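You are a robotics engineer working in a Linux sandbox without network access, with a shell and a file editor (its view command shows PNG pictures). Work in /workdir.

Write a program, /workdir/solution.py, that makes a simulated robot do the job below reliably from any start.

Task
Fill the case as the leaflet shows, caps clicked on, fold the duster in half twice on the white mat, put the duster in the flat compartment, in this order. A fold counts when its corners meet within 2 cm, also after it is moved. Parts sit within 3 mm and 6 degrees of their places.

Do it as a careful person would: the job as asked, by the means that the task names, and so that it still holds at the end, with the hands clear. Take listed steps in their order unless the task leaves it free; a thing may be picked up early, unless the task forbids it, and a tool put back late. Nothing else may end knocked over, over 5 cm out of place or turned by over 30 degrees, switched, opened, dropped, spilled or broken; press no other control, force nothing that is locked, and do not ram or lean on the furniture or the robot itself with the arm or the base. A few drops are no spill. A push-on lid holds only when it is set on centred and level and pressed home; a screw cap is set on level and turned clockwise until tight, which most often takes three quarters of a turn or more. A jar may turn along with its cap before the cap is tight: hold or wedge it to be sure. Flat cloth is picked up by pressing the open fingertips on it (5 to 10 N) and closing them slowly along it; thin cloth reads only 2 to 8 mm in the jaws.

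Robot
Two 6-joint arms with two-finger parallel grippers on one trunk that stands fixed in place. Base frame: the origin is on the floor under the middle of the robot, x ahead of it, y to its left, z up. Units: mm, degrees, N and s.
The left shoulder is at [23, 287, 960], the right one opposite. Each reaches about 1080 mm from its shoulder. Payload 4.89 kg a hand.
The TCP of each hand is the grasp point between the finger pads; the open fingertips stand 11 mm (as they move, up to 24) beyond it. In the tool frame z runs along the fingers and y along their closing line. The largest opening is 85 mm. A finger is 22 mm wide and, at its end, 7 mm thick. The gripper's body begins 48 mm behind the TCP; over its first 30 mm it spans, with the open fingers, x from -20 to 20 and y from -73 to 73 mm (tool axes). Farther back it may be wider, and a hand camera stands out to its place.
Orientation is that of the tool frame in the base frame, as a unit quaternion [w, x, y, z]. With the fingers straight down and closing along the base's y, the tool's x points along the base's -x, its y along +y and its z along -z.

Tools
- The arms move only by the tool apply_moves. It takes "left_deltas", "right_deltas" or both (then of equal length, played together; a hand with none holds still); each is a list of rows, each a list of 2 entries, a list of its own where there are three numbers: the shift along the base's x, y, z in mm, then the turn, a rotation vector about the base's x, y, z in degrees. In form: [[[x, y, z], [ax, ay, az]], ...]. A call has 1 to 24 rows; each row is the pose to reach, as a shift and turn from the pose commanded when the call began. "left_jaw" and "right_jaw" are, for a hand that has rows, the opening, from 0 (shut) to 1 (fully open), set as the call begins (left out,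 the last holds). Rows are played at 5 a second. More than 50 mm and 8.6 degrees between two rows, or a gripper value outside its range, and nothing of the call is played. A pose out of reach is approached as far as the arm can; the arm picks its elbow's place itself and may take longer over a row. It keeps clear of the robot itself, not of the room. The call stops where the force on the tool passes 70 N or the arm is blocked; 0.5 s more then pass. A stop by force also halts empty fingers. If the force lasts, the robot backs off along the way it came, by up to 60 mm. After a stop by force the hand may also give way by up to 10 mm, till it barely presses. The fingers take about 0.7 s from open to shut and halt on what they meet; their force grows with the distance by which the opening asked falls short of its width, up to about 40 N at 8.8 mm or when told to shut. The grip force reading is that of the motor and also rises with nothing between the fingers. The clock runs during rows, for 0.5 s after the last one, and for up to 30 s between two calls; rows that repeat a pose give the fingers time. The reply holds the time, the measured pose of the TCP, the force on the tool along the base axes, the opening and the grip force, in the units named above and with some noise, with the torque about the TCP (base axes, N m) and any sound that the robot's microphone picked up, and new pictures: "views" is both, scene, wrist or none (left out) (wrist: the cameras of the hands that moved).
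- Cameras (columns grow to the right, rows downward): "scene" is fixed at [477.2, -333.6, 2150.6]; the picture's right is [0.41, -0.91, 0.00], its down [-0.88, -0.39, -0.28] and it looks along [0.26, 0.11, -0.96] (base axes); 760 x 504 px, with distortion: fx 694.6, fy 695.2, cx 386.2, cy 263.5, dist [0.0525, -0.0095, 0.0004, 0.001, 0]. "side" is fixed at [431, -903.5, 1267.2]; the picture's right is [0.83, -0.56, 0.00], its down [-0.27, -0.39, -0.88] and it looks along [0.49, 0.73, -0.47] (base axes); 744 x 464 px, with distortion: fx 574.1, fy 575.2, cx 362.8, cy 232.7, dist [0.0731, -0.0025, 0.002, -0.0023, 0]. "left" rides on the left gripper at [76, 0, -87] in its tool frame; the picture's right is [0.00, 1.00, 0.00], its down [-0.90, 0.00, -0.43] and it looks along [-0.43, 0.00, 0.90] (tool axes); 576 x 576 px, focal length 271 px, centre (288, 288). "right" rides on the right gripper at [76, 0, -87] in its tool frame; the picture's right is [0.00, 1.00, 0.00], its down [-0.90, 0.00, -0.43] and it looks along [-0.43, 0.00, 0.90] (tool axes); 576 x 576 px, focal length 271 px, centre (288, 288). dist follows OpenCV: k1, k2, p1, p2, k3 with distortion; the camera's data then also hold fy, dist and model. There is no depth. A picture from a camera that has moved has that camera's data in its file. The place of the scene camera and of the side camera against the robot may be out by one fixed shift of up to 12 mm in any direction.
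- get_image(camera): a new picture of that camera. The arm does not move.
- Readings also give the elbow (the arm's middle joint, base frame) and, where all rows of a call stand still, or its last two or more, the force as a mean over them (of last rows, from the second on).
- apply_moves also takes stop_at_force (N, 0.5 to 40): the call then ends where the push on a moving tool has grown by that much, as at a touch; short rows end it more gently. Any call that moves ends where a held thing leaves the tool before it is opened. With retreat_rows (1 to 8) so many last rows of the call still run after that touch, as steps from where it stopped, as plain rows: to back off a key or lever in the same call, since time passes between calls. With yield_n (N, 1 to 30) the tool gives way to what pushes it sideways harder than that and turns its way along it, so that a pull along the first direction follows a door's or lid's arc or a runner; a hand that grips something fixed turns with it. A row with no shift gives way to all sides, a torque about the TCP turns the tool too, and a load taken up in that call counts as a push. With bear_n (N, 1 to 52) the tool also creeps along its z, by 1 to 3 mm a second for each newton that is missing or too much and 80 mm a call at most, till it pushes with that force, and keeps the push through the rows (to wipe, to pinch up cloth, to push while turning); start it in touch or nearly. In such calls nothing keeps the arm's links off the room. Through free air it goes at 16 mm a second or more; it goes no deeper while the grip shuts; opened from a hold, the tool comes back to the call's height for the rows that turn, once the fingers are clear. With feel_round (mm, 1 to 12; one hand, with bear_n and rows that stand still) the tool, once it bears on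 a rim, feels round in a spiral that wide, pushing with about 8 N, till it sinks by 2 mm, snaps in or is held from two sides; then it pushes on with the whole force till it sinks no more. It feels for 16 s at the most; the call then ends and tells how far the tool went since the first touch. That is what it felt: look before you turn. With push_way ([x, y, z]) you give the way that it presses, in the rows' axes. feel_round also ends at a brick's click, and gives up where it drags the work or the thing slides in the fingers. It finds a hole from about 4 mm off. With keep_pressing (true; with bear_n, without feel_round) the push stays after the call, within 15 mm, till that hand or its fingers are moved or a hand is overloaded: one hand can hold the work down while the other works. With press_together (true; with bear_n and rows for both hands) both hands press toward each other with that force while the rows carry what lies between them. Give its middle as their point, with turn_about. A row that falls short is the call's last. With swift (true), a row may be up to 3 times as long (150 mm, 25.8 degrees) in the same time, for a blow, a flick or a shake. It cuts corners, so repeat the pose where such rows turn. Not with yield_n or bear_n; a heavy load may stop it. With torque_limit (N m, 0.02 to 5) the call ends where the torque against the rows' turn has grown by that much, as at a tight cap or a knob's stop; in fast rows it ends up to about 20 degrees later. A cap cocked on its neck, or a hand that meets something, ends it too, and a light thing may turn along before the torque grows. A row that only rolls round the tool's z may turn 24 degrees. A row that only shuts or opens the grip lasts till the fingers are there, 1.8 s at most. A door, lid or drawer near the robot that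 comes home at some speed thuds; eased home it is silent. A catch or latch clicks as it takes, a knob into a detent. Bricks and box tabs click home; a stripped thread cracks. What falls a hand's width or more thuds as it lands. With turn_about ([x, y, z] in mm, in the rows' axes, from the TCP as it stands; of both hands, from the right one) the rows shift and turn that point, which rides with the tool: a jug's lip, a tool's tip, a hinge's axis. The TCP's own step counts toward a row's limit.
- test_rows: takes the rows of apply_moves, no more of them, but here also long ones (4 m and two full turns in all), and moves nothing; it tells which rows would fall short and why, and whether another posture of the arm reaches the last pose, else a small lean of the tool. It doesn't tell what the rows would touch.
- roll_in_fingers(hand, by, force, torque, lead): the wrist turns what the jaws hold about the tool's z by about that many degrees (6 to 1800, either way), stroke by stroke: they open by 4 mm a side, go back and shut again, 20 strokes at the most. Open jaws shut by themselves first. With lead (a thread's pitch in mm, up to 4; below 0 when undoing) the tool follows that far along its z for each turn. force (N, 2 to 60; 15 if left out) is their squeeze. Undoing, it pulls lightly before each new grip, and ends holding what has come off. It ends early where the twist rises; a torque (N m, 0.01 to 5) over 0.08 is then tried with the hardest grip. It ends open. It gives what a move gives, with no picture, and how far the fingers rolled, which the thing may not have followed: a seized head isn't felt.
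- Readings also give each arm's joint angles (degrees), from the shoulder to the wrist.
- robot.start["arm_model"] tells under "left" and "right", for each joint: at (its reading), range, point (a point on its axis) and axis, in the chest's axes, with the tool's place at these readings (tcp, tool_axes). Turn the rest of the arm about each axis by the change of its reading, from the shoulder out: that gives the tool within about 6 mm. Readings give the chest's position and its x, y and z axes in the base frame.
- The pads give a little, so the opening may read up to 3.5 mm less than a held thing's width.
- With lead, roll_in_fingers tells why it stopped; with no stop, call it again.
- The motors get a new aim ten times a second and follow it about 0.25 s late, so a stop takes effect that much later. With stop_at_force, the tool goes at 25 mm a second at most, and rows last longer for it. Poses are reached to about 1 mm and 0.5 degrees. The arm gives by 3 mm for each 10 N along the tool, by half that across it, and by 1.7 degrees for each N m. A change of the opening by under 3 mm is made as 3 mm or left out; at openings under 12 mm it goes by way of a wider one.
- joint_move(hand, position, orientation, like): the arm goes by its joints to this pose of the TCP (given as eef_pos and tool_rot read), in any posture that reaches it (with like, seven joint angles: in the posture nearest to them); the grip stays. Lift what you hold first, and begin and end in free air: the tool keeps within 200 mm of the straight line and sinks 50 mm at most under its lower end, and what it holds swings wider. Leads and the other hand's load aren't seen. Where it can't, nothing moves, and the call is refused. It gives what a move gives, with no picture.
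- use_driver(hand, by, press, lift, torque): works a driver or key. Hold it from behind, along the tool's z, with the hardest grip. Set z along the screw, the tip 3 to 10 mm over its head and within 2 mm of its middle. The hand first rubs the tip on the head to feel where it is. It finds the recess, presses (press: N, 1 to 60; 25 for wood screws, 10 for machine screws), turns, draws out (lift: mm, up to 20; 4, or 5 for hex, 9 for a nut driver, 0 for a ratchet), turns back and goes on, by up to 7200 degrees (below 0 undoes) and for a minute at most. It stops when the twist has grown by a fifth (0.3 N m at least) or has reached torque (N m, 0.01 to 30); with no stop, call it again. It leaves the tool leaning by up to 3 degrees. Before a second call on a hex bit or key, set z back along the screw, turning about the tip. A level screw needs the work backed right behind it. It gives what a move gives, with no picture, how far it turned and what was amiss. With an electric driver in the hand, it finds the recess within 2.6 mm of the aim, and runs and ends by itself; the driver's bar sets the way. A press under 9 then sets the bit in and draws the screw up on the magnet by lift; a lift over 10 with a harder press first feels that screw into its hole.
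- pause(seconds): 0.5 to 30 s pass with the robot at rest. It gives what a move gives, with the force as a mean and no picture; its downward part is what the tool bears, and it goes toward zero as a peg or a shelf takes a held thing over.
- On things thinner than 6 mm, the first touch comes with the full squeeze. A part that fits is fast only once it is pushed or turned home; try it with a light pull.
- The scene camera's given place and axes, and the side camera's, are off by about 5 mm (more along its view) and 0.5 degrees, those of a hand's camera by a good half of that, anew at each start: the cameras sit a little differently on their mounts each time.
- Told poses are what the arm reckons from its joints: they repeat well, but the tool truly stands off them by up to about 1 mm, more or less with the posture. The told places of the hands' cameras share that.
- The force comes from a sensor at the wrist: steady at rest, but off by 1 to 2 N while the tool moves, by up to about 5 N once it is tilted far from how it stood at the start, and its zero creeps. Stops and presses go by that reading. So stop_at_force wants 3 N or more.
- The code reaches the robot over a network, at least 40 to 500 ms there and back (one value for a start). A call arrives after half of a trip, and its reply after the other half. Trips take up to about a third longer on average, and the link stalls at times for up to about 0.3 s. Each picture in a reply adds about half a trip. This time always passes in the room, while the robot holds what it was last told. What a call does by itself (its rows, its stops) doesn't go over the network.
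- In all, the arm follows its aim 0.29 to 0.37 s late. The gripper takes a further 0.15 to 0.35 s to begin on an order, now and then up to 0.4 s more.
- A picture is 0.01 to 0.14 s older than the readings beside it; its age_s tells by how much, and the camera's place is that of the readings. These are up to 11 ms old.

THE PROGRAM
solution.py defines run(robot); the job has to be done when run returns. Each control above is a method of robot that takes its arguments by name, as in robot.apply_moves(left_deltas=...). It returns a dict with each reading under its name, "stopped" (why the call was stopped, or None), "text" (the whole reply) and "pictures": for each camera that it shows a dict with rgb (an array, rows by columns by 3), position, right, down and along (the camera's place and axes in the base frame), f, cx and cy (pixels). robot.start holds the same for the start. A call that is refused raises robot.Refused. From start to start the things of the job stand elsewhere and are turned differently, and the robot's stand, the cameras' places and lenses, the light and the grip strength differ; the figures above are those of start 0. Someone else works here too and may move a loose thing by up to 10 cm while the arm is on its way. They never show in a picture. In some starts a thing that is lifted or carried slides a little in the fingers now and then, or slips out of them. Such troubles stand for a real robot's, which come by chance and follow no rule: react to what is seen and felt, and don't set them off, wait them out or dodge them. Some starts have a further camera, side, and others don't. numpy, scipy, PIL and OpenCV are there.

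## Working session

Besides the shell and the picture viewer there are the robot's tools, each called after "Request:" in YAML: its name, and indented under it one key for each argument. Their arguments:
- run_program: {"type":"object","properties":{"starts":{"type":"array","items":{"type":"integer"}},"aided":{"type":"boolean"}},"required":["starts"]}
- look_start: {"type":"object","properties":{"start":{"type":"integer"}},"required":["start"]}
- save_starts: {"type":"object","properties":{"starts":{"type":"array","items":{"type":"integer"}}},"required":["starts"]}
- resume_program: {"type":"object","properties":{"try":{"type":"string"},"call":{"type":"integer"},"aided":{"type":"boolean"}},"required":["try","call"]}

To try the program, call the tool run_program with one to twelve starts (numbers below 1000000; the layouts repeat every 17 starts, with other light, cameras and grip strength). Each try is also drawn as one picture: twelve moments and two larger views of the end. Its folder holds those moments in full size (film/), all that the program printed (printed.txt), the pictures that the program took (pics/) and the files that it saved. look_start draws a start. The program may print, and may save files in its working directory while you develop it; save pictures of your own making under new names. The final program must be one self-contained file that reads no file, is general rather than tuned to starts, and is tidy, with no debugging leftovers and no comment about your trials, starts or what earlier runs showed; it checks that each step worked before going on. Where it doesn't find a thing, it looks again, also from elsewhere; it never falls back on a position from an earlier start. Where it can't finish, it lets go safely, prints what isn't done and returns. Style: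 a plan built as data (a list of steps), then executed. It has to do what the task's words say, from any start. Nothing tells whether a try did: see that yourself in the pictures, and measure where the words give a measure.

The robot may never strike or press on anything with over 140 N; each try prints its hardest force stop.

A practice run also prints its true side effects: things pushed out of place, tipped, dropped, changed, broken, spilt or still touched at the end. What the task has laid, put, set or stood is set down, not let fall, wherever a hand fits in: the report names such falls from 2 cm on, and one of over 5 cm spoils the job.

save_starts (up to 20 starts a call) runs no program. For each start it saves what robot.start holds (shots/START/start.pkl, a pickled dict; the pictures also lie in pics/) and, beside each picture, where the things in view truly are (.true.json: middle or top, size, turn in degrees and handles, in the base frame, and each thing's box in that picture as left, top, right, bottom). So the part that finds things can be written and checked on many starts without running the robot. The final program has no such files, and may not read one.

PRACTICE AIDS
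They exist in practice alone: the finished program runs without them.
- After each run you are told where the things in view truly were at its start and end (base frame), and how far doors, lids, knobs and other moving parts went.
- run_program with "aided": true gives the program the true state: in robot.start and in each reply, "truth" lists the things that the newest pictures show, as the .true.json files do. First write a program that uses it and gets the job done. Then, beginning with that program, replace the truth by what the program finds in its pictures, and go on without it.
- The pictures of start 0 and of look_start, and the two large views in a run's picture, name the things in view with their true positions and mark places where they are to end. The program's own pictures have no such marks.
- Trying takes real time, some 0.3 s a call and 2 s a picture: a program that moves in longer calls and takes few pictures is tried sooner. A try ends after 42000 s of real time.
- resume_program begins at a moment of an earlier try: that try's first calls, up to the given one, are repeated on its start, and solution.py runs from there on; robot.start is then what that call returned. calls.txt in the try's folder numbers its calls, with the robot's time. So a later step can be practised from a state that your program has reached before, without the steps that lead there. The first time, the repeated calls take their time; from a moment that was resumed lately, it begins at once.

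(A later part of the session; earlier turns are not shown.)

```bash
cd /workdir && wc -l src/*.py && cat src/g_duster.py
```

```text
  134 src/a_base.py
  225 src/b_rig.py
   77 src/c_set.py
  170 src/d_vision.py
  336 src/e_bench.py
  161 src/f_outline.py
  528 src/g_duster.py
   58 src/z_plan.py
 1689 total


# ---------------------------------------------------------------- handling the duster

FLOOR = TABLE + 2  # top of the mat
SIDES = {LEFT: 1, RIGHT: -1}
OTHER = {LEFT: RIGHT, RIGHT: LEFT}
PLY = 0.65  # thickness of one layer under a fingertip
LINE = 80.0  # bearing from the right hand to the left when they lay the duster out
LEDGE = CASE[1] / 2 - 5  # inner face of the case's wall that is next to the mat, in the case's axes
READY = {hand: (vec(640, 400 * side, 1100), tool(-20 * side, 10))  # far enough out to turn level beside the body
         for hand, side in SIDES.items()}
SLANT = 45.0  # of the hand that reaches under the duster's end
OVERHANG = 19.0  # of that end over the wall
SPARE = 6.0  # by how much that end is folded beyond the other: it draws back when the duster is carried


def tilt(way, angle):
    """The turn that swings the fingertips of an upright hand towards a direction."""
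    return Rotation.from_rotvec(at(heading(bearing(way) - 90), 0) * angle, degrees=True)


@dataclass
class Grip:
    """How a hand stands on the cloth."""
    spot: np.ndarray  # between the open fingers
    inward: np.ndarray  # along the closing line, towards the bulk of the cloth
    upright: Rotation
    cost: float = 0.0
    rise: float = 0.0  # by how much the inner finger stands above the outer one

    def stance(self, gap, height=0.0, ahead=0.0):
        """The tool pose that has the fingertips at a height above the mat and `ahead` inwards of the spot."""
        rotation = tilt(self.inward, np.degrees(np.arctan(self.rise / (max(gap, 14) + 7)))) * self.upright
        width = rotation.apply(vec(1, 0, 0))
        lowest = width * (-11 * np.clip(width[2] / 0.15, -1, 1))
        tips = at(self.spot + self.inward * ahead, FLOOR + height) - lowest
        return tips - rotation.apply(UP) * fingertips(gap), rotation


class Duster:
    """Spreads, folds and moves the duster. Creases stay in it, so its corners are never pinched."""

    def __init__(self, rig, bench):
        self.rig, self.bench = rig, bench
        self.mat = None
        self.outline = None  # as last seen with the hands clear
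        self.holding = set()
        self.pitches = {}  # at which each hand took the corner that it holds
        self.rounds = 0  # how often the duster has been hung up and laid out

    # ---- looking

    def sight_mat(self, middle, distance, yaw):
        self.rig.travel({LEFT: self.rig.viewpoint(LEFT, at(middle, FLOOR), distance, yaw)}, LEVEL + 30, dwell=1)
        view = self.rig.view(LEFT)
        return view, mat_edges(view, middle)

    def locate_mat(self):
        """Find the mat, and by its edges how the left hand's camera sits."""
        rig = self.rig
        rig.travel({RIGHT: PARKED[RIGHT]}, LEVEL + 30)
        beside = self.bench.case.middle + (0, 300)
        guesses = [find_mat(rig.view("scene"), *WORKSPACE, 6), beside, beside + (0, 150), beside - (120, 0)]
        for guess in (guess for guess in guesses if guess is not None):
            middle = find_mat(self.sight_mat(guess, 480, 0)[0], guess, 380, 3)
            if middle is None:
                continue
            sightings = [self.sight_mat(middle, *pose) for pose in ((400, -65), (330, 65), (390, 0))]
            if all(len(edges) > 15 for _, edges in sightings):
                mount, pose, misfit = fit_mount(sightings, mat_errors, [*middle, 0])
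                if misfit < 2.5:
                    rig.mounts[LEFT], self.mat = mount, pose[:2]
                    return
        raise Trouble("the mat was not found")

    def view(self, target, distance):
        """A picture from above a place, with both hands empty and out of the way."""
        goals = {LEFT: self.rig.viewpoint(LEFT, at(target, FLOOR), distance, 0), RIGHT: PARKED[RIGHT]}
        self.rig.travel(goals, LEVEL, jaw=JAW_MAX, dwell=1)
        return self.rig.view(LEFT)

    def look(self, target, distance, height=1):
        """Take the duster's outline from above a place, for edges that lie `height` above the mat."""
        self.outline = Outline(Plan(self.view(target, distance), target, 340, FLOOR + height))
        return self.outline

    def find(self):
        """Take the duster's outline wherever it lies."""
        for place in (self.mat + (-15, 0), self.bench.case.place(COMPARTMENT), self.mat + (0, 220), self.mat + (150, 0)):
            with contextlib.suppress(Trouble):
                return self.outline if self.look(place, 400).whole else self.look(self.outline.middle, 460)
        raise Trouble("the duster was not found")

    def follow_case(self, view=None):
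        """Measure the case anew, in a picture at hand if that shows its dots."""
        middle = self.bench.case.place(DOTS["yellow"])
        dots = view and find_dots(view, middle, 60)
        for distance in (270, 420):
            if len(dots or ()) < 3:
                view = self.view(middle - (40, 0), distance)
                dots = find_dots(view, middle, 200)
        if not dots:
            raise Trouble("the case is no longer in sight")
        self.bench.case = case_from(view, dots)
        return self.bench.case

    # ---- holding

    def tips(self, hand):
        return self.rig.position(hand) + self.rig.rotation(hand).apply(UP) * TIP

    def yaw(self, hand):
        return bearing(self.rig.rotation(hand).apply(vec(0, 1, 0))) - 90

    def holds(self, hands):
        return all(self.rig.gap(hand) > 0.45 for hand in hands)

    def plan_grip(self, hand, spot, inward, yaw, swings=(0,)):
        """The easiest way to close a hand along `inward` at a spot, turned to the side of `yaw`; or None."""
        arm, options = self.rig.arms[hand], []
        side = 90 * np.sign(wrap(yaw - bearing(inward)))
        for swing, lean in itertools.product(swings, range(-36, 37, 4)):
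            grip = Grip(spot, heading(bearing(inward) + swing), tool(bearing(inward) + swing + side, lean))
            pose = grip.stance(50)
            if arm.slack(*pose) > 12 and abs(arm.twist(*pose)) < 166:
                room = self.bench.clearance(*pose, 56, self.mat + (190, 0))
                grip.cost = abs(swing) + abs(lean) + 10 * max(10 - room, 0)
                options += [grip] * (room > 2)
        return min(options, key=lambda grip: grip.cost, default=None)

    def bear(self, grips, gap, ahead=0.0, force=10, **options):
        """Set the jaws and slide the hands, while they press on the cloth; returns why they stopped early."""
        paths = {}
        for hand, grip in grips.items():
            position, rotation = grip.stance(gap, ahead=ahead)
            shortening = max(fingertips(self.rig.gap(hand)) - fingertips(gap), 0)
            paths[hand] = [(at(position, self.rig.position(hand)[2] - shortening), rotation)]
        return self.rig.move(paths, jaw=gap, bear_n=force, push_way=DOWN, **options)

    def load(self, hand, inward):
        """The moment about the fingertips that tips the hand along a direction, and the force that it bears."""
        force = self.rig.force(hand)
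        moment = 1000 * np.array(self.rig.reading[hand + "_torque"]) - np.cross(
            self.tips(hand) - self.rig.position(hand), force)
        return vec(moment @ at(heading(bearing(inward) + 90), 0), force[2])

    def set_down(self, grips, opening):
        """Press the open fingertips on the cloth, and tip each hand until both its fingers bear alike."""
        if self.rig.travel({hand: grip.stance(opening, 40) for hand, grip in grips.items()}, LEVEL - 30, jaw=opening):
            return False
        self.rig.move({hand: [grip.stance(opening, grip.rise + 5)] for hand, grip in grips.items()}, step=22, dwell=2)
        idle = {hand: self.load(hand, grip.inward) for hand, grip in grips.items()}
        for _ in range(5):
            self.bear(grips, opening, dwell=2)
            loads = {hand: self.load(hand, grip.inward) - idle[hand] for hand, grip in grips.items()}
            outer = {hand: np.clip(moment / max(force, 1) / (opening / 2 + 3.5), -1, 1)
                     for hand, (moment, force) in loads.items()}
            for hand, grip in grips.items():
                grip.rise -= 0.6 * outer[hand]
            if max(map(abs, outer.values())) < 0.6:
                break
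        self.holding.update(grips)
        return True

    def pinch(self, grips, opening, inwards=0.0):
        """Pinch up a pleat of the top layer with each hand; returns whether all hold one.

        With `inwards` at 1 only the outer finger travels, at 0 both do.
        """
        if not self.set_down(grips, opening):
            return False
        for share, force, dwell in ((0.75, 10, 1), (0.5, 10, 1), (0.27, 10, 1), (0.11, 8, 2), (0, 6, 3)):
            self.bear(grips, share * opening, inwards * (1 - share) * opening / 2, force, dwell=dwell)
        return self.holds(grips)

    def carry(self, paths, held=None, **options):
        """Move the fingertips along paths of (point, rotation); returns whether the cloth stayed in."""
        poses = {hand: [] for hand in paths}
        for hand, path in paths.items():
            for point, rotation in path:
                rotation = self.rig.arms[hand].eased(point - rotation.apply(UP) * TIP, rotation, 30)
                poses[hand].append((point - rotation.apply(UP) * TIP, rotation))
        self.rig.move(poses, **options)
        return self.holds(held or paths)

    def let_go(self, hands=HANDS, opening=24):
        hands = [hand for hand in hands if hand in self.holding]
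        if hands:
            self.rig.stay(hands, jaw=opening, dwell=2)
            self.rig.shift(hands, UP * 60, step=30)
            self.holding.difference_update(hands)

    def point_down(self, hands):
        goals = {hand: READY[hand] for hand in hands if self.rig.rotation(hand).apply(UP)[2] > -0.5}
        if goals:
            self.rig.travel(goals, LEVEL)

    def put_down(self):
        """Let go, after lowering onto the mat whatever still hangs from a hand."""
        for hand in sorted(self.holding, key=lambda hand: (self.holds([hand]), -self.tips(hand)[2])):
            if self.holding == {hand} and self.holds([hand]) and self.tips(hand)[2] > FLOOR + 60:
                rotation, other = tool(self.rig.arms[hand].radial(self.mat)), OTHER[hand]
                self.point_down([other])
                self.rig.travel({other: PARKED[other]}, LEVEL + 100)
                self.carry({hand: [(at(self.mat + (-70, -60), FLOOR + 380), rotation),
                                   (at(self.mat + (0, 40), FLOOR + 30), rotation)]})
            self.let_go([hand], 50)
        self.point_down(HANDS)

    # ---- spreading

    def hanger(self):
        """Where both hands can hold the duster up, as nearly above the mat as they reach."""
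        place, base = np.clip(self.mat - (70, 0), (640, 130), (760, 165)), self.rig.arms[RIGHT].base[:2]
        while norm(place - base) > 875:
            place = place + heading(-125) * 5
        return at(place, FLOOR + min(780 + 885 - norm(place - base), 820))

    def ahead(self):
        return np.mean([arm.radial(self.hanger()) for arm in self.rig.arms.values()])

    def aloft(self, hand, yaw, pitch):
        """A hand that points at the hanger, by `yaw` from its own side and by `pitch` from below."""
        return tool(self.ahead() - SIDES[hand] * yaw, 90 + pitch)

    def wheeled(self, hand, phase):
        """How a hand stands once it has gone up its side of the wheel by `phase`.

        A corner is never turned quite downwards: the duster then droops like a tent, and does not twist.
        """
        if hand not in self.pitches:
            return self.aloft(hand, 22, np.interp(phase, (0, 180), (36, -10)))
        roll = Rotation.from_rotvec(at(heading(self.ahead()), 0) * SIDES[hand] * min(phase, 130), degrees=True)
        return roll * self.aloft(hand, np.interp(phase, (0, 90), (15, 0)), self.pitches[hand])

    def pluck(self, outline):
        """Take the duster well inside its outline with the left hand, and hang it up."""
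        rig, arm = self.rig, self.rig.arms[LEFT]
        places = outline.middle + np.mgrid[-120:121:6, -120:121:6].reshape(2, -1).T
        across = heading(bearing(fit_line(outline.points)[1]) + 90)
        places = sorted(places, key=lambda spot: -min(outline.depth(spot), 65 + 0.02 * (spot - outline.middle)[1]))
        grips = (self.plan_grip(LEFT, spot, across, arm.radial(spot), (0, 30, -30, 90)) for spot in places[:200:5])
        grip = next(filter(None, grips), None)
        if grip is None:
            raise Trouble("the duster lies where no hand fits in")
        self.holding.add(LEFT)
        self.pitches.clear()
        for height in (25, 16, 7) * (outline.cover < 0.4):
            rig.travel({LEFT: grip.stance(0, 80)}, LEVEL - 30, jaw=56)
            rig.go(LEFT, *grip.stance(0, height), step=20, dwell=1)
            rig.stay([LEFT], jaw=0, dwell=2)
            if rig.gap(LEFT) > 1.1:
                break
        else:
            self.pinch({LEFT: grip}, 56)
        if not (self.holds([LEFT]) and self.carry({LEFT: [(at(grip.spot, FLOOR + 330), grip.upright)]})):
            return False
        return self.carry({LEFT: [(self.hanger() - UP * 60, self.wheeled(LEFT, 180))], RIGHT: [READY[RIGHT]]}, held=[LEFT])

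    def inspect(self, hand):
        """Look from three sides at what hangs from the other hand, once it has come to rest."""
        rig, top = self.rig, self.tips(OTHER[hand])
        for below in (min(310, top[2] - FLOOR - 450), 190):
            views = []
            for sight in (64, 27, -10):
                rotation = self.aloft(hand, 18 + sight / 3, 0)
                eye = top - at(heading(self.ahead() - SIDES[hand] * sight) * 260, below)
                rig.go(hand, eye - rotation.apply(CAMERA), rotation, jaw=JAW_MAX, dwell=1)
                if not views:
                    rig.call("pause", seconds=5)
                views.append(rig.view(hand))
            dangle = Dangle(views, top)
            if dangle.hold is not None:
                break
        return dangle

    def catch(self, hand, dangle, tented):
        """Take the hanging duster's lowest corner by its faces, from below; a tent's corner is not turned over."""
        rig, arm = self.rig, self.rig.arms[hand]
        nominal = bearing(dangle.offset) - 90 * SIDES[hand]
        wanted = SIDES[hand] * (self.ahead() - nominal - wrap(dangle.bearing - nominal, 180))
        period = 360 if tented else 180

        def cost(angles):
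            rotation = self.aloft(hand, *angles)
            poses = [(dangle.hold - at(rotation.apply(UP) * back, 15), rotation) for back in (12, 150)]
            strain = sum(max(20 - arm.slack(*pose), 0) + max(arm.skew(*pose) - 55, 0) + max(arm.bend(*pose) - 268, 0)
                         for pose in poses)
            return abs(wrap(angles[0] - wanted, period)) - 1.5 * angles[1] + 5 * strain

        yaw, self.pitches[hand] = min(itertools.product(range(-20, 71, 5), range(16, 37, 4)), key=cost)
        rotation = self.aloft(hand, yaw, self.pitches[hand])
        along = rotation.apply(UP)
        position = dangle.hold - along * 12
        rig.move({hand: [(position - at(unit(along[:2]) * back, below), rotation)
                         for back, below in ((125, 20), (65, 25))]}, jaw=70)
        rig.go(hand, position, rotation, step=24, dwell=1)
        for opening, dwell in ((25, 1), (0, 3)):
            rig.stay([hand], jaw=opening, dwell=dwell)
        self.holding.add(hand)
        return self.holds([hand])

    def wheel(self, lower, last, span):
        """Turn the hands round each other, with the duster between them; at 90 degrees they are level."""
        paths = {hand: [] for hand in HANDS}
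        for hand, angle in itertools.product(HANDS, range(30, last + 1, 15)):
            phase = angle if hand == lower else 180 - angle
            down, aside = heading(phase) * span / 2
            paths[hand].append((self.hanger() + at(heading(self.ahead() + 90 * SIDES[hand]) * aside, -down - span / 2),
                                self.wheeled(hand, phase)))
        return self.carry(paths)

    def hang_by_diagonal(self):
        """Pass the duster from hand to hand by its lowest end, until it droops evenly from two opposite corners."""
        hand = RIGHT
        for _ in range(9):
            dangle = self.inspect(hand)
            if dangle.hold is None or not self.holds([OTHER[hand]]):
                break
            tented = OTHER[hand] in self.pitches and dangle.offset[:2] @ heading(self.ahead() + 90 * SIDES[hand]) > 20
            if self.catch(hand, dangle, tented):
                span = norm(self.tips(LEFT) - self.tips(RIGHT))
                if tented and span > 1.11 * SIDE and self.rig.gap(hand) < 3.5:
                    return self.wheel(hand, 90, span)
                if not self.wheel(hand, 165, span - 14):
                    break
                hand = OTHER[hand]
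            self.rig.stay([hand], jaw=60, dwell=2)
            self.rig.shift([hand], at(self.rig.rotation(hand).apply(UP) * -130, -10))
            self.holding.discard(hand)
        return False

    def lay_triangle(self):
        """Lay the duster down from its diagonal, with both free corners towards the robot."""
        span, room = norm(self.tips(LEFT) - self.tips(RIGHT)), ramp(self.mat[0], 480, 760)

        def follow(stations, **options):
            return self.carry({hand: [(at(self.mat + (ahead, 32 + side * span / 2), FLOOR + height),
                                       turn("y", -pitch * room) * tool(-90 * side, lean))
                                      for ahead, height, pitch, lean in stations]
                               for hand, side in SIDES.items()}, **options)

        back = max(-200, 280 - self.mat[0])
        return (follow([(back, 330, 45, 24), (back, 205, 30, 24)], dwell=3)
                and follow([(back + 20, 175, 25, 24), (-20, 26, 0, 10), (0, 18, 0, 10)], step=30))

    def stroke(self, start, end, height=0, gap=20):
        """Draw the top layer, which lies `height` above the mat, along with the left hand's fingertips."""
        rig, arm = self.rig, self.rig.arms[LEFT]
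        for lean in sorted(range(-36, 37, 4), key=abs):
            first, last = (Grip(spot, heading(arm.radial(start) + 90), tool(arm.radial(start), lean))
                           for spot in (start, end))
            if min(arm.slack(*first.stance(gap)), arm.slack(*last.stance(gap))) > 12:
                break
        rig.travel({LEFT: first.stance(gap, height + 30)}, LEVEL - 30, jaw=gap)
        rig.go(LEFT, *first.stance(gap, height + 4), step=20, dwell=2)
        force = 3 + float(np.clip(rig.force(LEFT)[2], 0, 2))
        self.bear({LEFT: first}, gap, force=force, dwell=3)
        for _ in range(3):
            if not self.bear({LEFT: last}, gap, force=force, step=12, dwell=1):
                break
        rig.shift([LEFT], UP * 70, step=25)

    def unroll(self):
        """Push the flap that lies on top outwards, so that its fold rolls away, until it falls open."""
        self.let_go(opening=30)
        least = 0.42
        for margin in (32, 35, 40, None):
            outline = self.look(self.mat + (-5, 30), 430)
            corner, fold = outline.ear()
            depth, way = norm(corner - fold), unit(corner - fold)
            if not margin or depth < EAR or outline.cover < least or not outline.whole:
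                break
            inside, short = (depth - 85, 40) if depth > 150 else (depth - margin, 28)
            self.stroke(fold - way * inside, fold + way * (inside - 2 * short))
            least = outline.cover + 0.02

    def lies_flat(self):
        return self.outline.flat(11 + self.rounds) and norm(self.outline.middle - self.mat - (10, 30)) < 70

    def spread(self):
        """Work the duster flat on the mat."""
        self.put_down()
        self.find()
        if self.lies_flat():
            return
        self.rounds += 1
        if not (self.pluck(self.outline) and self.hang_by_diagonal() and self.lay_triangle()):
            raise Trouble("it could not be hung up by two corners")
        self.unroll()
        if not self.lies_flat():
            raise Trouble("it does not lie flat")

    # ---- folding

    def lay_halves(self, end, line, span, raised):
        """Lay the halves that hang from both hands down towards the robot, the right hand staying `raised`."""
        def follow(stations, **options):
            return self.carry({hand: [(at(end + heading(line - 90) * ahead + heading(line) * (side * span / 2 + left),
                                          FLOOR + height + raised * (side < 0)), tool(line + 90 + 90 * side))
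                                      for ahead, left, height in stations] for hand, side in SIDES.items()}, **options)

        lift = {hand: [(at(self.tips(hand), FLOOR + 165), tool(self.yaw(hand)))] for hand in HANDS}
        slew = 0.27 * raised  # the halves hang square to the line between the hands
        return (self.carry(lift, step=30) and follow([(143, slew, 165)], step=30)
                and follow([(150, slew, 134)], step=20, dwell=3)
                and follow([(116, slew, 108), (24, 0, 12), (0, 0, 6)], step=22))

    def halve(self):
        """Lift the duster by its middle line, so that the halves hang together, and lay them on the mat.

        They are then shifted until one end stands out over the case's wall, where a finger gets under it.
        """
        case = self.follow_case()
        a, b, c, d = min((np.roll(self.outline.square(), k, 0) for k in range(4)),
                         key=lambda q: abs(wrap(bearing(q[2] + q[3] - q[0] - q[1]) - LINE)))
        spine, inward = (c + d - a - b) / 2, unit(b + c - a - d)
        span = norm(spine) - 40
        grips = {hand: self.plan_grip(hand, (a + b + c + d) / 4 + unit(spine) * side * span / 2, inward,
                                      bearing(-side * spine)) for hand, side in SIDES.items()}
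        end = case.place((-143, LEDGE - OVERHANG + norm(spine) / 2))
        if not (all(grips.values()) and self.pinch(grips, 44)
                and self.lay_halves(vec(max(end[0], self.mat[0] - 140), self.mat[1] - 25), 90, span - 2, 0)
                and self.lay_halves(end, case.yaw + 90, span - 3, WALL - FLOOR)):
            raise Trouble("the duster slipped from the fingers")
        self.let_go()
        self.check_halves()

    def check_halves(self):
        if self.look(self.bench.case.place((-85, LEDGE + 70)), 300, 4).misfit(SIDE - 2, SIDE / 2 - 3) > 13:
            raise Trouble("the halves do not lie on each other")

    def take_end(self):
        """Slip a finger under the end that stands out over the case's wall, and shut the other on it.

        Returns the hand's lean.
        """
        rig, view = self.rig, self.outline.plan.view
        a, b = self.outline.corners()[:2]
        case, rim = self.follow_case(view), view.on_plane(view.project(at(b + (a - b) * 0.45, FLOOR + 4)), WALL)
        (along, across), slant, low = case.local(rim), tilt(heading(case.yaw + 90), SLANT), BED + 6.5
        if not (3 < LEDGE - across < 45 and abs(along - COMPARTMENT[0]) < 50):
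            raise Trouble("the duster's end does not lie on the wall")

        def pose(before, z, gap=60):
            rotation = slant * tool(case.yaw, lean)
            edge = at(case.place((along, LEDGE - before)), z) + slant.apply(UP) * 11 * np.sin(np.radians(lean))
            return edge + rotation.apply(vec(0, gap / 2, -fingertips(gap))), rotation

        outside = LEDGE - across + 10
        for lean in range(0, 40, 2):
            if rig.arms[LEFT].slack(*pose(outside, low + 30)) > 12:
                break
        rig.travel({LEFT: pose(outside, low + 30)}, LEVEL - 30, jaw=60)
        rig.move({LEFT: [pose(outside, low + 8), pose(outside, low)]}, step=12, dwell=1)
        rig.move({LEFT: [pose(5, low), pose(5, low), pose(3, WALL + 1)]}, step=7)
        for gap in (44, 30, 16, 5, 0):
            rig.go(LEFT, *pose(3, WALL + 1, gap), jaw=gap, dwell=1 if gap else 3)
        self.holding.add(LEFT)
        return lean

    def quarter(self):
        """Take the end that lies on the wall by its faces, and fold it over onto the other end."""
        rig, lean = self.rig, self.take_end()
        if rig.gap(LEFT) < 1.3:
            self.let_go(opening=30)
            self.check_halves()
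            lean = self.take_end()
        c, d = self.outline.corners()[2:]
        first = self.bench.case.yaw + 90
        swing = wrap(bearing(c - d) + 90 - first)
        way = heading(first + swing)
        start, end = self.tips(LEFT)[:2], c + (d - c) * 0.45 + way * SPARE
        arc = ((0.08, 58, 30), (0.25, 84, 8), (0.48, 96, -12), (0.72, 80, -32), (0.91, 44, -45), (1, 11, -45))
        path = [(at(start + (end - start) * f, FLOOR + z),
                 tilt(heading(first + swing * f), angle) * tool(first + swing * f - 90, lean * max(1 - 1.4 * f, 0)))
                for f, z, angle in arc]
        if not (self.holds([LEFT]) and self.carry({LEFT: path}, step=28, dwell=1)):
            raise Trouble("the duster's end slipped from the fingers")
        rig.shift([LEFT], rig.rotation(LEFT).apply(vec(0, -10, 0)), jaw=20, dwell=2)
        rig.shift([LEFT], at(way * 36, 8), step=12)
        self.let_go()
        self.even_up((c + d) / 2 - way * 60, 4)

    def even_up(self, place, height):
        """Check that the quarters lie on each other, and stroke the upper two into place where they fall short."""
        short, way = self.look(place, 240, height).shortfall()
        for _ in range(2):
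            if short > 11 and self.outline.misfit(SIDE / 2, SIDE / 2) < 22:
                self.stroke(self.outline.middle, self.outline.middle + way * (short - 2), height)
                short, way = self.look(place, 240, height).shortfall()
        if short > 15 or self.outline.misfit(SIDE / 2, SIDE / 2) > 12:
            raise Trouble("the quarters do not lie on each other")

    def take_fold(self, depth):
        """Pin the folded duster `depth` inside its second fold, and sweep that fold up with the other finger."""
        a, b = self.outline.corners()[:2]
        inward, opening = heading(bearing(b - a) + 90), 44
        grip = self.plan_grip(LEFT, (a + b) / 2 + inward * (depth - opening / 2), inward, bearing(inward) - 90)
        if not grip:
            raise Trouble("the duster lies where no hand fits in")
        grip.rise = 4 * PLY
        if not self.set_down({LEFT: grip}, opening):
            return False
        grip.rise -= 0.3
        for gap in (36, 28, 20, 12, 5, 0):
            self.bear({LEFT: grip}, gap, (opening - gap) / 2, dwell=1 if gap else 3)
        self.carry({LEFT: [(at(self.tips(LEFT)[:2] - inward * 6, FLOOR + 12), grip.upright)]}, step=6, dwell=3)
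        return self.rig.gap(LEFT) > 2.2

    def stow(self):
        """Draw the folded duster by its second fold into the compartment."""
        case = self.follow_case()
        for depth in (23, 27, 31):
            if self.take_fold(depth):
                break
            self.let_go(opening=14)
            self.even_up(self.outline.middle, 4)
        else:
            raise Trouble("the folded duster could not be taken up")
        self.carry({LEFT: [(at(case.place(COMPARTMENT + (-7, aside)), z), tool(case.yaw))
                           for aside, z in ((150, FLOOR + 45), (0, FLOOR + 45), (-50, BED + 10))]}, step=20)
        self.let_go(opening=14)
        self.even_up(case.place(COMPARTMENT), 7)
        beyond = np.abs(self.follow_case(self.outline.plan.view).local(self.outline.points) - COMPARTMENT) - HOLLOW / 2
        if beyond.max() > 2:
            raise Trouble("the duster does not lie inside the compartment")
```

```bash
cd /workdir && cat src/z_plan.py && cat build.sh && cat exp/x_cloth.py exp/x_nudge.py exp/x_full.py exp/dev.py
```

```text
# ---------------------------------------------------------------- the job

@dataclass
class Step:
    """One step of the job. Its action checks its own work, and raises Trouble where that is amiss."""
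    label: str
    worker: str
    action: str
    arguments: tuple = ()
    back_to: str = ""  # the step from which to go on after such trouble


SPREAD = "spread the duster"
PLAN = [
    Step("find the case", "bench", "locate_case"),
    Step("find the parts", "bench", "survey"),
    Step("put the tube in", "bench", "seat", ("tube",)),
    Step("put the bottle in", "bench", "seat", ("bottle",)),
    Step("put the blower in", "bench", "seat", ("blower",)),
    Step("put the blue eyepiece in", "bench", "seat", ("blue eyepiece",)),
    Step("put the yellow eyepiece in", "bench", "seat", ("yellow eyepiece",)),
    Step("put the red eyepiece in", "bench", "seat", ("red eyepiece",)),
    Step("cap the bottle", "bench", "cap", ("teal cap", "bottle")),
    Step("cap the tube", "bench", "cap", ("green cap", "tube")),
    Step("cap the blue eyepiece", "bench", "cap", ("white cap", "blue eyepiece")),
    Step("cap the yellow eyepiece", "bench", "cap", ("white cap", "yellow eyepiece")),
    Step("cap the red eyepiece", "bench", "cap", ("white cap", "red eyepiece")),
    Step("find the mat", "duster", "locate_mat"),
    Step(SPREAD, "duster", "spread", back_to=SPREAD),
    Step("fold the duster in half", "duster", "halve", back_to=SPREAD),
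    Step("fold it in half again", "duster", "quarter", back_to=SPREAD),
    Step("put it in the compartment", "duster", "stow", back_to=SPREAD),
]
RETRIES = 9


def run(robot):
    rig = Rig(robot)
    bench = Bench(rig)
    duster = Duster(rig, bench)
    workers, labels = {"bench": bench, "duster": duster}, [step.label for step in PLAN]
    index, retries = 0, RETRIES
    while index < len(PLAN):
        step = PLAN[index]
        try:
            getattr(workers[step.worker], step.action)(*step.arguments)
            index += 1
        except (Trouble, robot.Refused) as trouble:
            print(f"Could not {step.label}: {trouble}.")
            if not (step.back_to and retries):
                break
            index, retries = labels.index(step.back_to), retries - 1
    for finish in (bench.put_back, duster.put_down, lambda: rig.travel(PARKED, LEVEL + 100)):
        with contextlib.suppress(robot.Refused):
            finish()
    print("Not done: " + "; ".join(labels[index:]) if labels[index:] else "Done.")
#!/bin/bash
# ./build.sh            -> clean program ; ./build.sh exp/x.py -> with dev hooks (+ experiment overriding run)
cd /workdir
if [ -z "$1" ]; then cat src/*.py > solution.py; else cat src/*.py exp/dev.py "$@" > solution.py; fi
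python3 -c "exec(compile(open('solution.py').read(),'solution.py','exec'))" && wc -l solution.py; date

RETRIES=1
def _tops(s):
    s.tops={n:BED+KINDS[n].height+3 for n in HOLES}
Bench.pretend=_tops
PLAN=PLAN[:1]+[Step('pretend','bench','pretend')]+PLAN[13:]
_q=Duster.quarter
def _qq(s):
    global SPARE
    SPARE=-7.0 if s.mat[1]>275 else 6.0
    P('NOTE spare',SPARE); return _q(s)
Duster.quarter=_qq

RETRIES=1


# ================================================================ dev hooks (not part of the final program)
import time, pickle, os, traceback, sys
np.set_printoptions(suppress=True)
T0=time.time(); DEV={'n':0,'truth':None,'img':0}
def P(*a):
    with open('log.txt','a') as f: print(*a,file=f)
def thing(name):
    r=[t for t in (DEV['truth'] or []) if t['name']==name]
    return r[0] if r else None
def true_corners():
    d=thing('duster'); return None if d is None else np.array(d['own_corners'])
_init=Rig.__init__
def _rinit(s,robot):
    if 'arm_model' not in robot.start:
        st=pickle.load(open('/workdir/shots/1/start.pkl','rb')); robot.start['arm_model']=st['arm_model']
    DEV['truth']=robot.start.get('truth'); _init(s,robot)
Rig.__init__=_rinit
_call=Rig.call
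def _c(s,control,**a):
    r=_call(s,control,**a); DEV['n']+=1
    if r.get('truth'): DEV['truth']=r['truth']
    fr=[f.name for f in traceback.extract_stack()[:-1] if f.name not in('move','go','shift','stay','travel','view','run','<module>','follow','_c','wrapped','_run_module_as_main','_run_code','snap')][-2:]
    hs=[h for h in HANDS if h+'_deltas' in a or a.get('hand')==h]
    ex=[l for l in r['text'].split('\n') if not l.startswith(('left_','right_','chest','t:','left joints','right joints')) and l.strip() and control!='get_image']
    d=thing('duster') if DEV.get('cloth') else None
    P('#%d t=%.0f r=%.0f'%(DEV['n'],s.reading['t'],time.time()-T0),'/'.join(fr),control if control!='apply_moves' else '',*['%s%s F%s g%.1f/%.0f'%(h[0],s.position(h),s.force(h).round(0).astype(int),s.gap(h),s.reading[h+'_gripper_force']) for h in hs],
      '' if d is None else ('%s '%str(np.array(d['own_corners']).astype(int).tolist()).replace(' ','') if DEV['cloth']>1 or control=='get_image' else '')+'%.2f z%d'%(d['lies_open'],d['top_z']),' | '.join(ex).replace('stopped in row','STOP').replace('; the commanded pose','#').split('#')[0].replace('the force on the tool changed by as much as was asked','force')[:500])
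    return r
Rig.call=_c
NAMES={'red eyepiece':'red eyepiece','yellow eyepiece':'yellow eyepiece','blue eyepiece':'blue eyepiece','brass extender tube':'tube','lens fluid bottle':'bottle','orange dust blower':'blower','white eye cap':'white cap','green tube cap':'green cap','teal bottle cap':'teal cap'}
def tr(name): return [(t['centre'],t['tilt']) for t in (DEV['truth'] or []) if NAMES.get(t['name'])==name]
def spy(owner,name,after=None):
    f=owner[name] if isinstance(owner,dict) else getattr(owner,name)
    def wrapped(*a,**k):
        if after is None: P('=====',name,[x for x in a[1:] if isinstance(x,(str,int,float))])
        r=f(*a,**k)
        if after: P('  >>',name,after(r,*a))
        return r
    if isinstance(owner,dict): owner[name]=wrapped
    else: setattr(owner,name,wrapped)
spy(Bench,'seat'); spy(Bench,'cap'); spy(Bench,'survey'); spy(Bench,'put_back'); spy(Bench,'press')
spy(Bench,'plan_hold',lambda r,*a:np.round(r))
spy(Bench,'lower',lambda r,*a:round(r,1))
spy(Bench,'shows',lambda r,s,n,*a:(r,tr(n)))
spy(Bench,'follow_case',lambda r,s:(s.case.middle.round(1),round(s.case.yaw,2)))
spy(Bench,'notice',lambda r,s,v:(len(r),len(s.loose),sum(s.left.values()),'WRONG' if DEV['truth'] and any(tr(n) and min(norm(np.array(c[:2])-p) for c,_ in tr(n))>10 for n,p in s.loose) else '',' '.join('%s%s'%(n[:3]+n[-3:],p.round().astype(int).tolist()) for n,p in s.loose)))
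spy(globals(),'fit_part',lambda r,v,n,f:(n,r.round(1),(r-f[:2]).round(1),min([(np.array(c[:2])-r).round(1).tolist() for c,_ in tr(n)],key=norm,default=None)))
spy(globals(),'fit_mount',lambda r,s,*a:(r[0].round(2),r[1].round(1),round(r[2],2),[len(d) for _,d in s]))
if 1:
    _oi=Outline.__init__
    def _o(s,plan,*a,**k):
        name='o%03d'%DEV['n']; C=true_corners()
        im=np.clip(plan.rgb[:,:,::-1]*(215/np.percentile(plan.rgb,97)),0,255).astype(np.uint8).copy()
        pickle.dump(dict(rgb=plan.rgb.astype(np.uint8),seen=plan.seen,origin=plan.origin,scale=plan.scale,true=C),open(name+'.pkl','wb'))
        try: _oi(s,plan,*a,**k)
        except Trouble: cv2.imwrite(name+'.png',im); raise
        cv2.polylines(im,[plan.cell(s.points).round().astype(np.int32)],True,(0,255,0),1)
        if C is not None:
            for i,c in enumerate(C): cv2.circle(im,tuple(plan.cell(c).round().astype(int).tolist()),4,(0,0,255),-1 if c[2]<747 else 1)
        im=np.ascontiguousarray(im.transpose(1,0,2)[::-1,::-1]); H,W=im.shape[:2]
        cv2.putText(im,'cover %.2f %s'%(s.cover,'' if s.whole else 'cut'),(200,90),0,0.9,(0,255,255),2)
        cv2.imwrite(name+'.png',im[60:-60,20:-80]); P('OUTLINE',name,'cover %.3f'%s.cover,'whole',s.whole,'ear %.0f'%norm(np.subtract(*s.ear())),*quad(s))
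    Outline.__init__=_o
    for _n in ('spread','lay_triangle','unroll','stroke','halve','quarter','stow','lay_halves'): spy(Duster,_n)
    spy(Duster,'take_end',lambda r,s:'lean %d L%.1f/%.0f'%(r,s.rig.gap(LEFT),s.rig.reading['left_gripper_force']))
    spy(Duster,'take_fold',lambda r,s,d:'%s D%d L%.1f/%.0f'%(r,d,s.rig.gap(LEFT),s.rig.reading['left_gripper_force']))
    spy(Duster,'follow_case',lambda r,s,*a:(r.middle.round(1),round(r.yaw,1)))
    _lm=Duster.locate_mat
    def _m(s): DEV['cloth']=2; P('===== locate_mat'); return _lm(s)
    Duster.locate_mat=_m
    _pr=print
    def print(*a,**k):
        if 'file' in k: return _pr(*a,**k)
        P('NOTE',*a); _pr(*a)
    spy(Duster,'pinch',lambda r,s,g,*a:(r,' '.join('%s%.1f/%.0f(rise %.1f lean %.0f)'%(h[0].upper(),s.rig.gap(h),s.rig.reading[h+'_gripper_force'],g[h].rise,np.degrees(np.arccos(min(1,-g[h].upright.apply(UP)[2])))) for h in g)))
    _di=Dangle.__init__
    def _d(s,views,top):
        name='o%03d'%DEV['n']; C=true_corners(); pickle.dump(dict(views=[v.__dict__ for v in views],top=top,true=C),open('d%03d.pkl'%DEV['n'],'wb'))
        ims=[v.rgb[:,:,::-1].copy() for v in views]
        try:
            _di(s,views,top)
            if s.hold is None: return P('DANGLE none')
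            for v,im in zip(views,ims):
                cv2.circle(im,tuple(v.project(s.hold).round().astype(int).tolist()),2,(0,255,0),-1)
                cv2.line(im,*[tuple(v.project(s.hold+at(heading(s.bearing)*k,0)).round().astype(int).tolist()) for k in (-22,22)],(0,255,255),1)
            s.end=s.offset+top
            P('DANGLE',name,'len %.0f'%norm(s.offset),'end',s.offset.round(),'bearing',s.bearing,'' if C is None else 'true %d %s'%(np.linalg.norm(C-s.end,axis=1).argmin(),(C[np.linalg.norm(C-s.end,axis=1).argmin()]-s.end).round()))
        finally:
            cuts=[]
            for v,im in zip(views,ims):
                for c in ([] if C is None else C): cv2.circle(im,tuple(v.project(c).round().astype(int).tolist()),3,(0,0,255),1)
                x=int(np.clip(v.project(top-UP*300)[0],97,479)); cuts.append(im[:520,x-97:x+97][::-1,::-1])
            cv2.imwrite(name+'.png',np.hstack(cuts))
    Dangle.__init__=_d
    spy(Duster,'catch',lambda r,s,h,d,t:(r,'tent' if t else '','%s%.1f/%.0f'%(h[0].upper(),s.rig.gap(h),s.rig.reading[h+'_gripper_force']),None if true_corners() is None else min((s.rig.rotation(h).inv().apply(c-s.rig.position(h)).round().tolist() for c in true_corners()),key=norm)))
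    spy(Duster,'pluck',lambda r,s,o:(r,'L%.1f/%.0f'%(s.rig.gap(LEFT),s.rig.reading['left_gripper_force'])))
    def snap(s,tag):
        ims=[]
        for c in (LEFT,RIGHT,'scene','side'):
            try: v=s.rig.view(c)
            except Exception: continue
            im=v.rgb[:,:,::-1].copy()
            if c=='scene':
                x,y=v.project((s.tips(LEFT)+s.tips(RIGHT))/2-UP*80).astype(int); x=np.clip(x,200,560); y=np.clip(y,200,304); im=im[y-200:y+200,x-200:x+200]
            if c in HANDS: im=np.ascontiguousarray(np.rot90(im,-SIDES[c]))
            ims.append(cv2.resize(im,(560,560)))
        for k,im in enumerate(ims): cv2.imwrite('o%03d%s%d.png'%(DEV['n'],tag,k),im)
        C=true_corners()
        if C is not None: P('NOTE',tag,'span %.0f'%norm(s.tips(LEFT)-s.tips(RIGHT)),(C-(s.tips(LEFT)+s.tips(RIGHT))/2).round().astype(int).tolist())
    _lt=Duster.lay_triangle
    def _t(s):
        C=true_corners()
        if C is not None and DEV.get('cloth'):
            s.rig.call('get_image',camera='scene'); C=true_corners()
            P('NOTE level span %.0f'%norm(s.tips(LEFT)-s.tips(RIGHT)),(C-(s.tips(LEFT)+s.tips(RIGHT))/2).round().astype(int).tolist())
        return _lt(s)
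    Duster.lay_triangle=_t
    spy(Outline,'misfit',lambda r,*a:round(r,1))
    def quad(s):
        if s.cover<0.2: return []
        Q=s.corners(); C=true_corners(); out=['\n  QUAD sides',[round(norm(Q[i]-Q[i-1])) for i in (1,2,3,0)],'gaps',[round(np.linalg.norm(s.points-q,axis=1).min()) for q in Q]]
        if C is not None:
            D=sorted(round(norm(a-b)) for a,b in itertools.combinations(C,2))
            out+=['TRUE d',D if D[0]<45 else '',str([(C[i]-at(Q[np.linalg.norm(Q-C[i,:2],axis=1).argmin()],742)).round().astype(int).tolist() for i in range(4)]).replace(' ','')]
        return out
def cloth_setup(robot):
    rig=Rig(robot); DEV['cloth']=1; b=Bench(rig)
    c=thing('eyepiece case'); m=thing('white mat')
    if c is None or m is None:
        rig.call('get_image',camera='scene'); c=thing('eyepiece case'); m=thing('white mat')
    b.case=Case(c['centre'][:2],c['yaw']+90)
    b.tops={n:BED+KINDS[n].height+3 for n in HOLES}
    d=Duster(rig,b); d.mat=np.array(m['top'][:2])
    return rig,b,d
spy(Outline,'shortfall',lambda r,*a:r[0])
```

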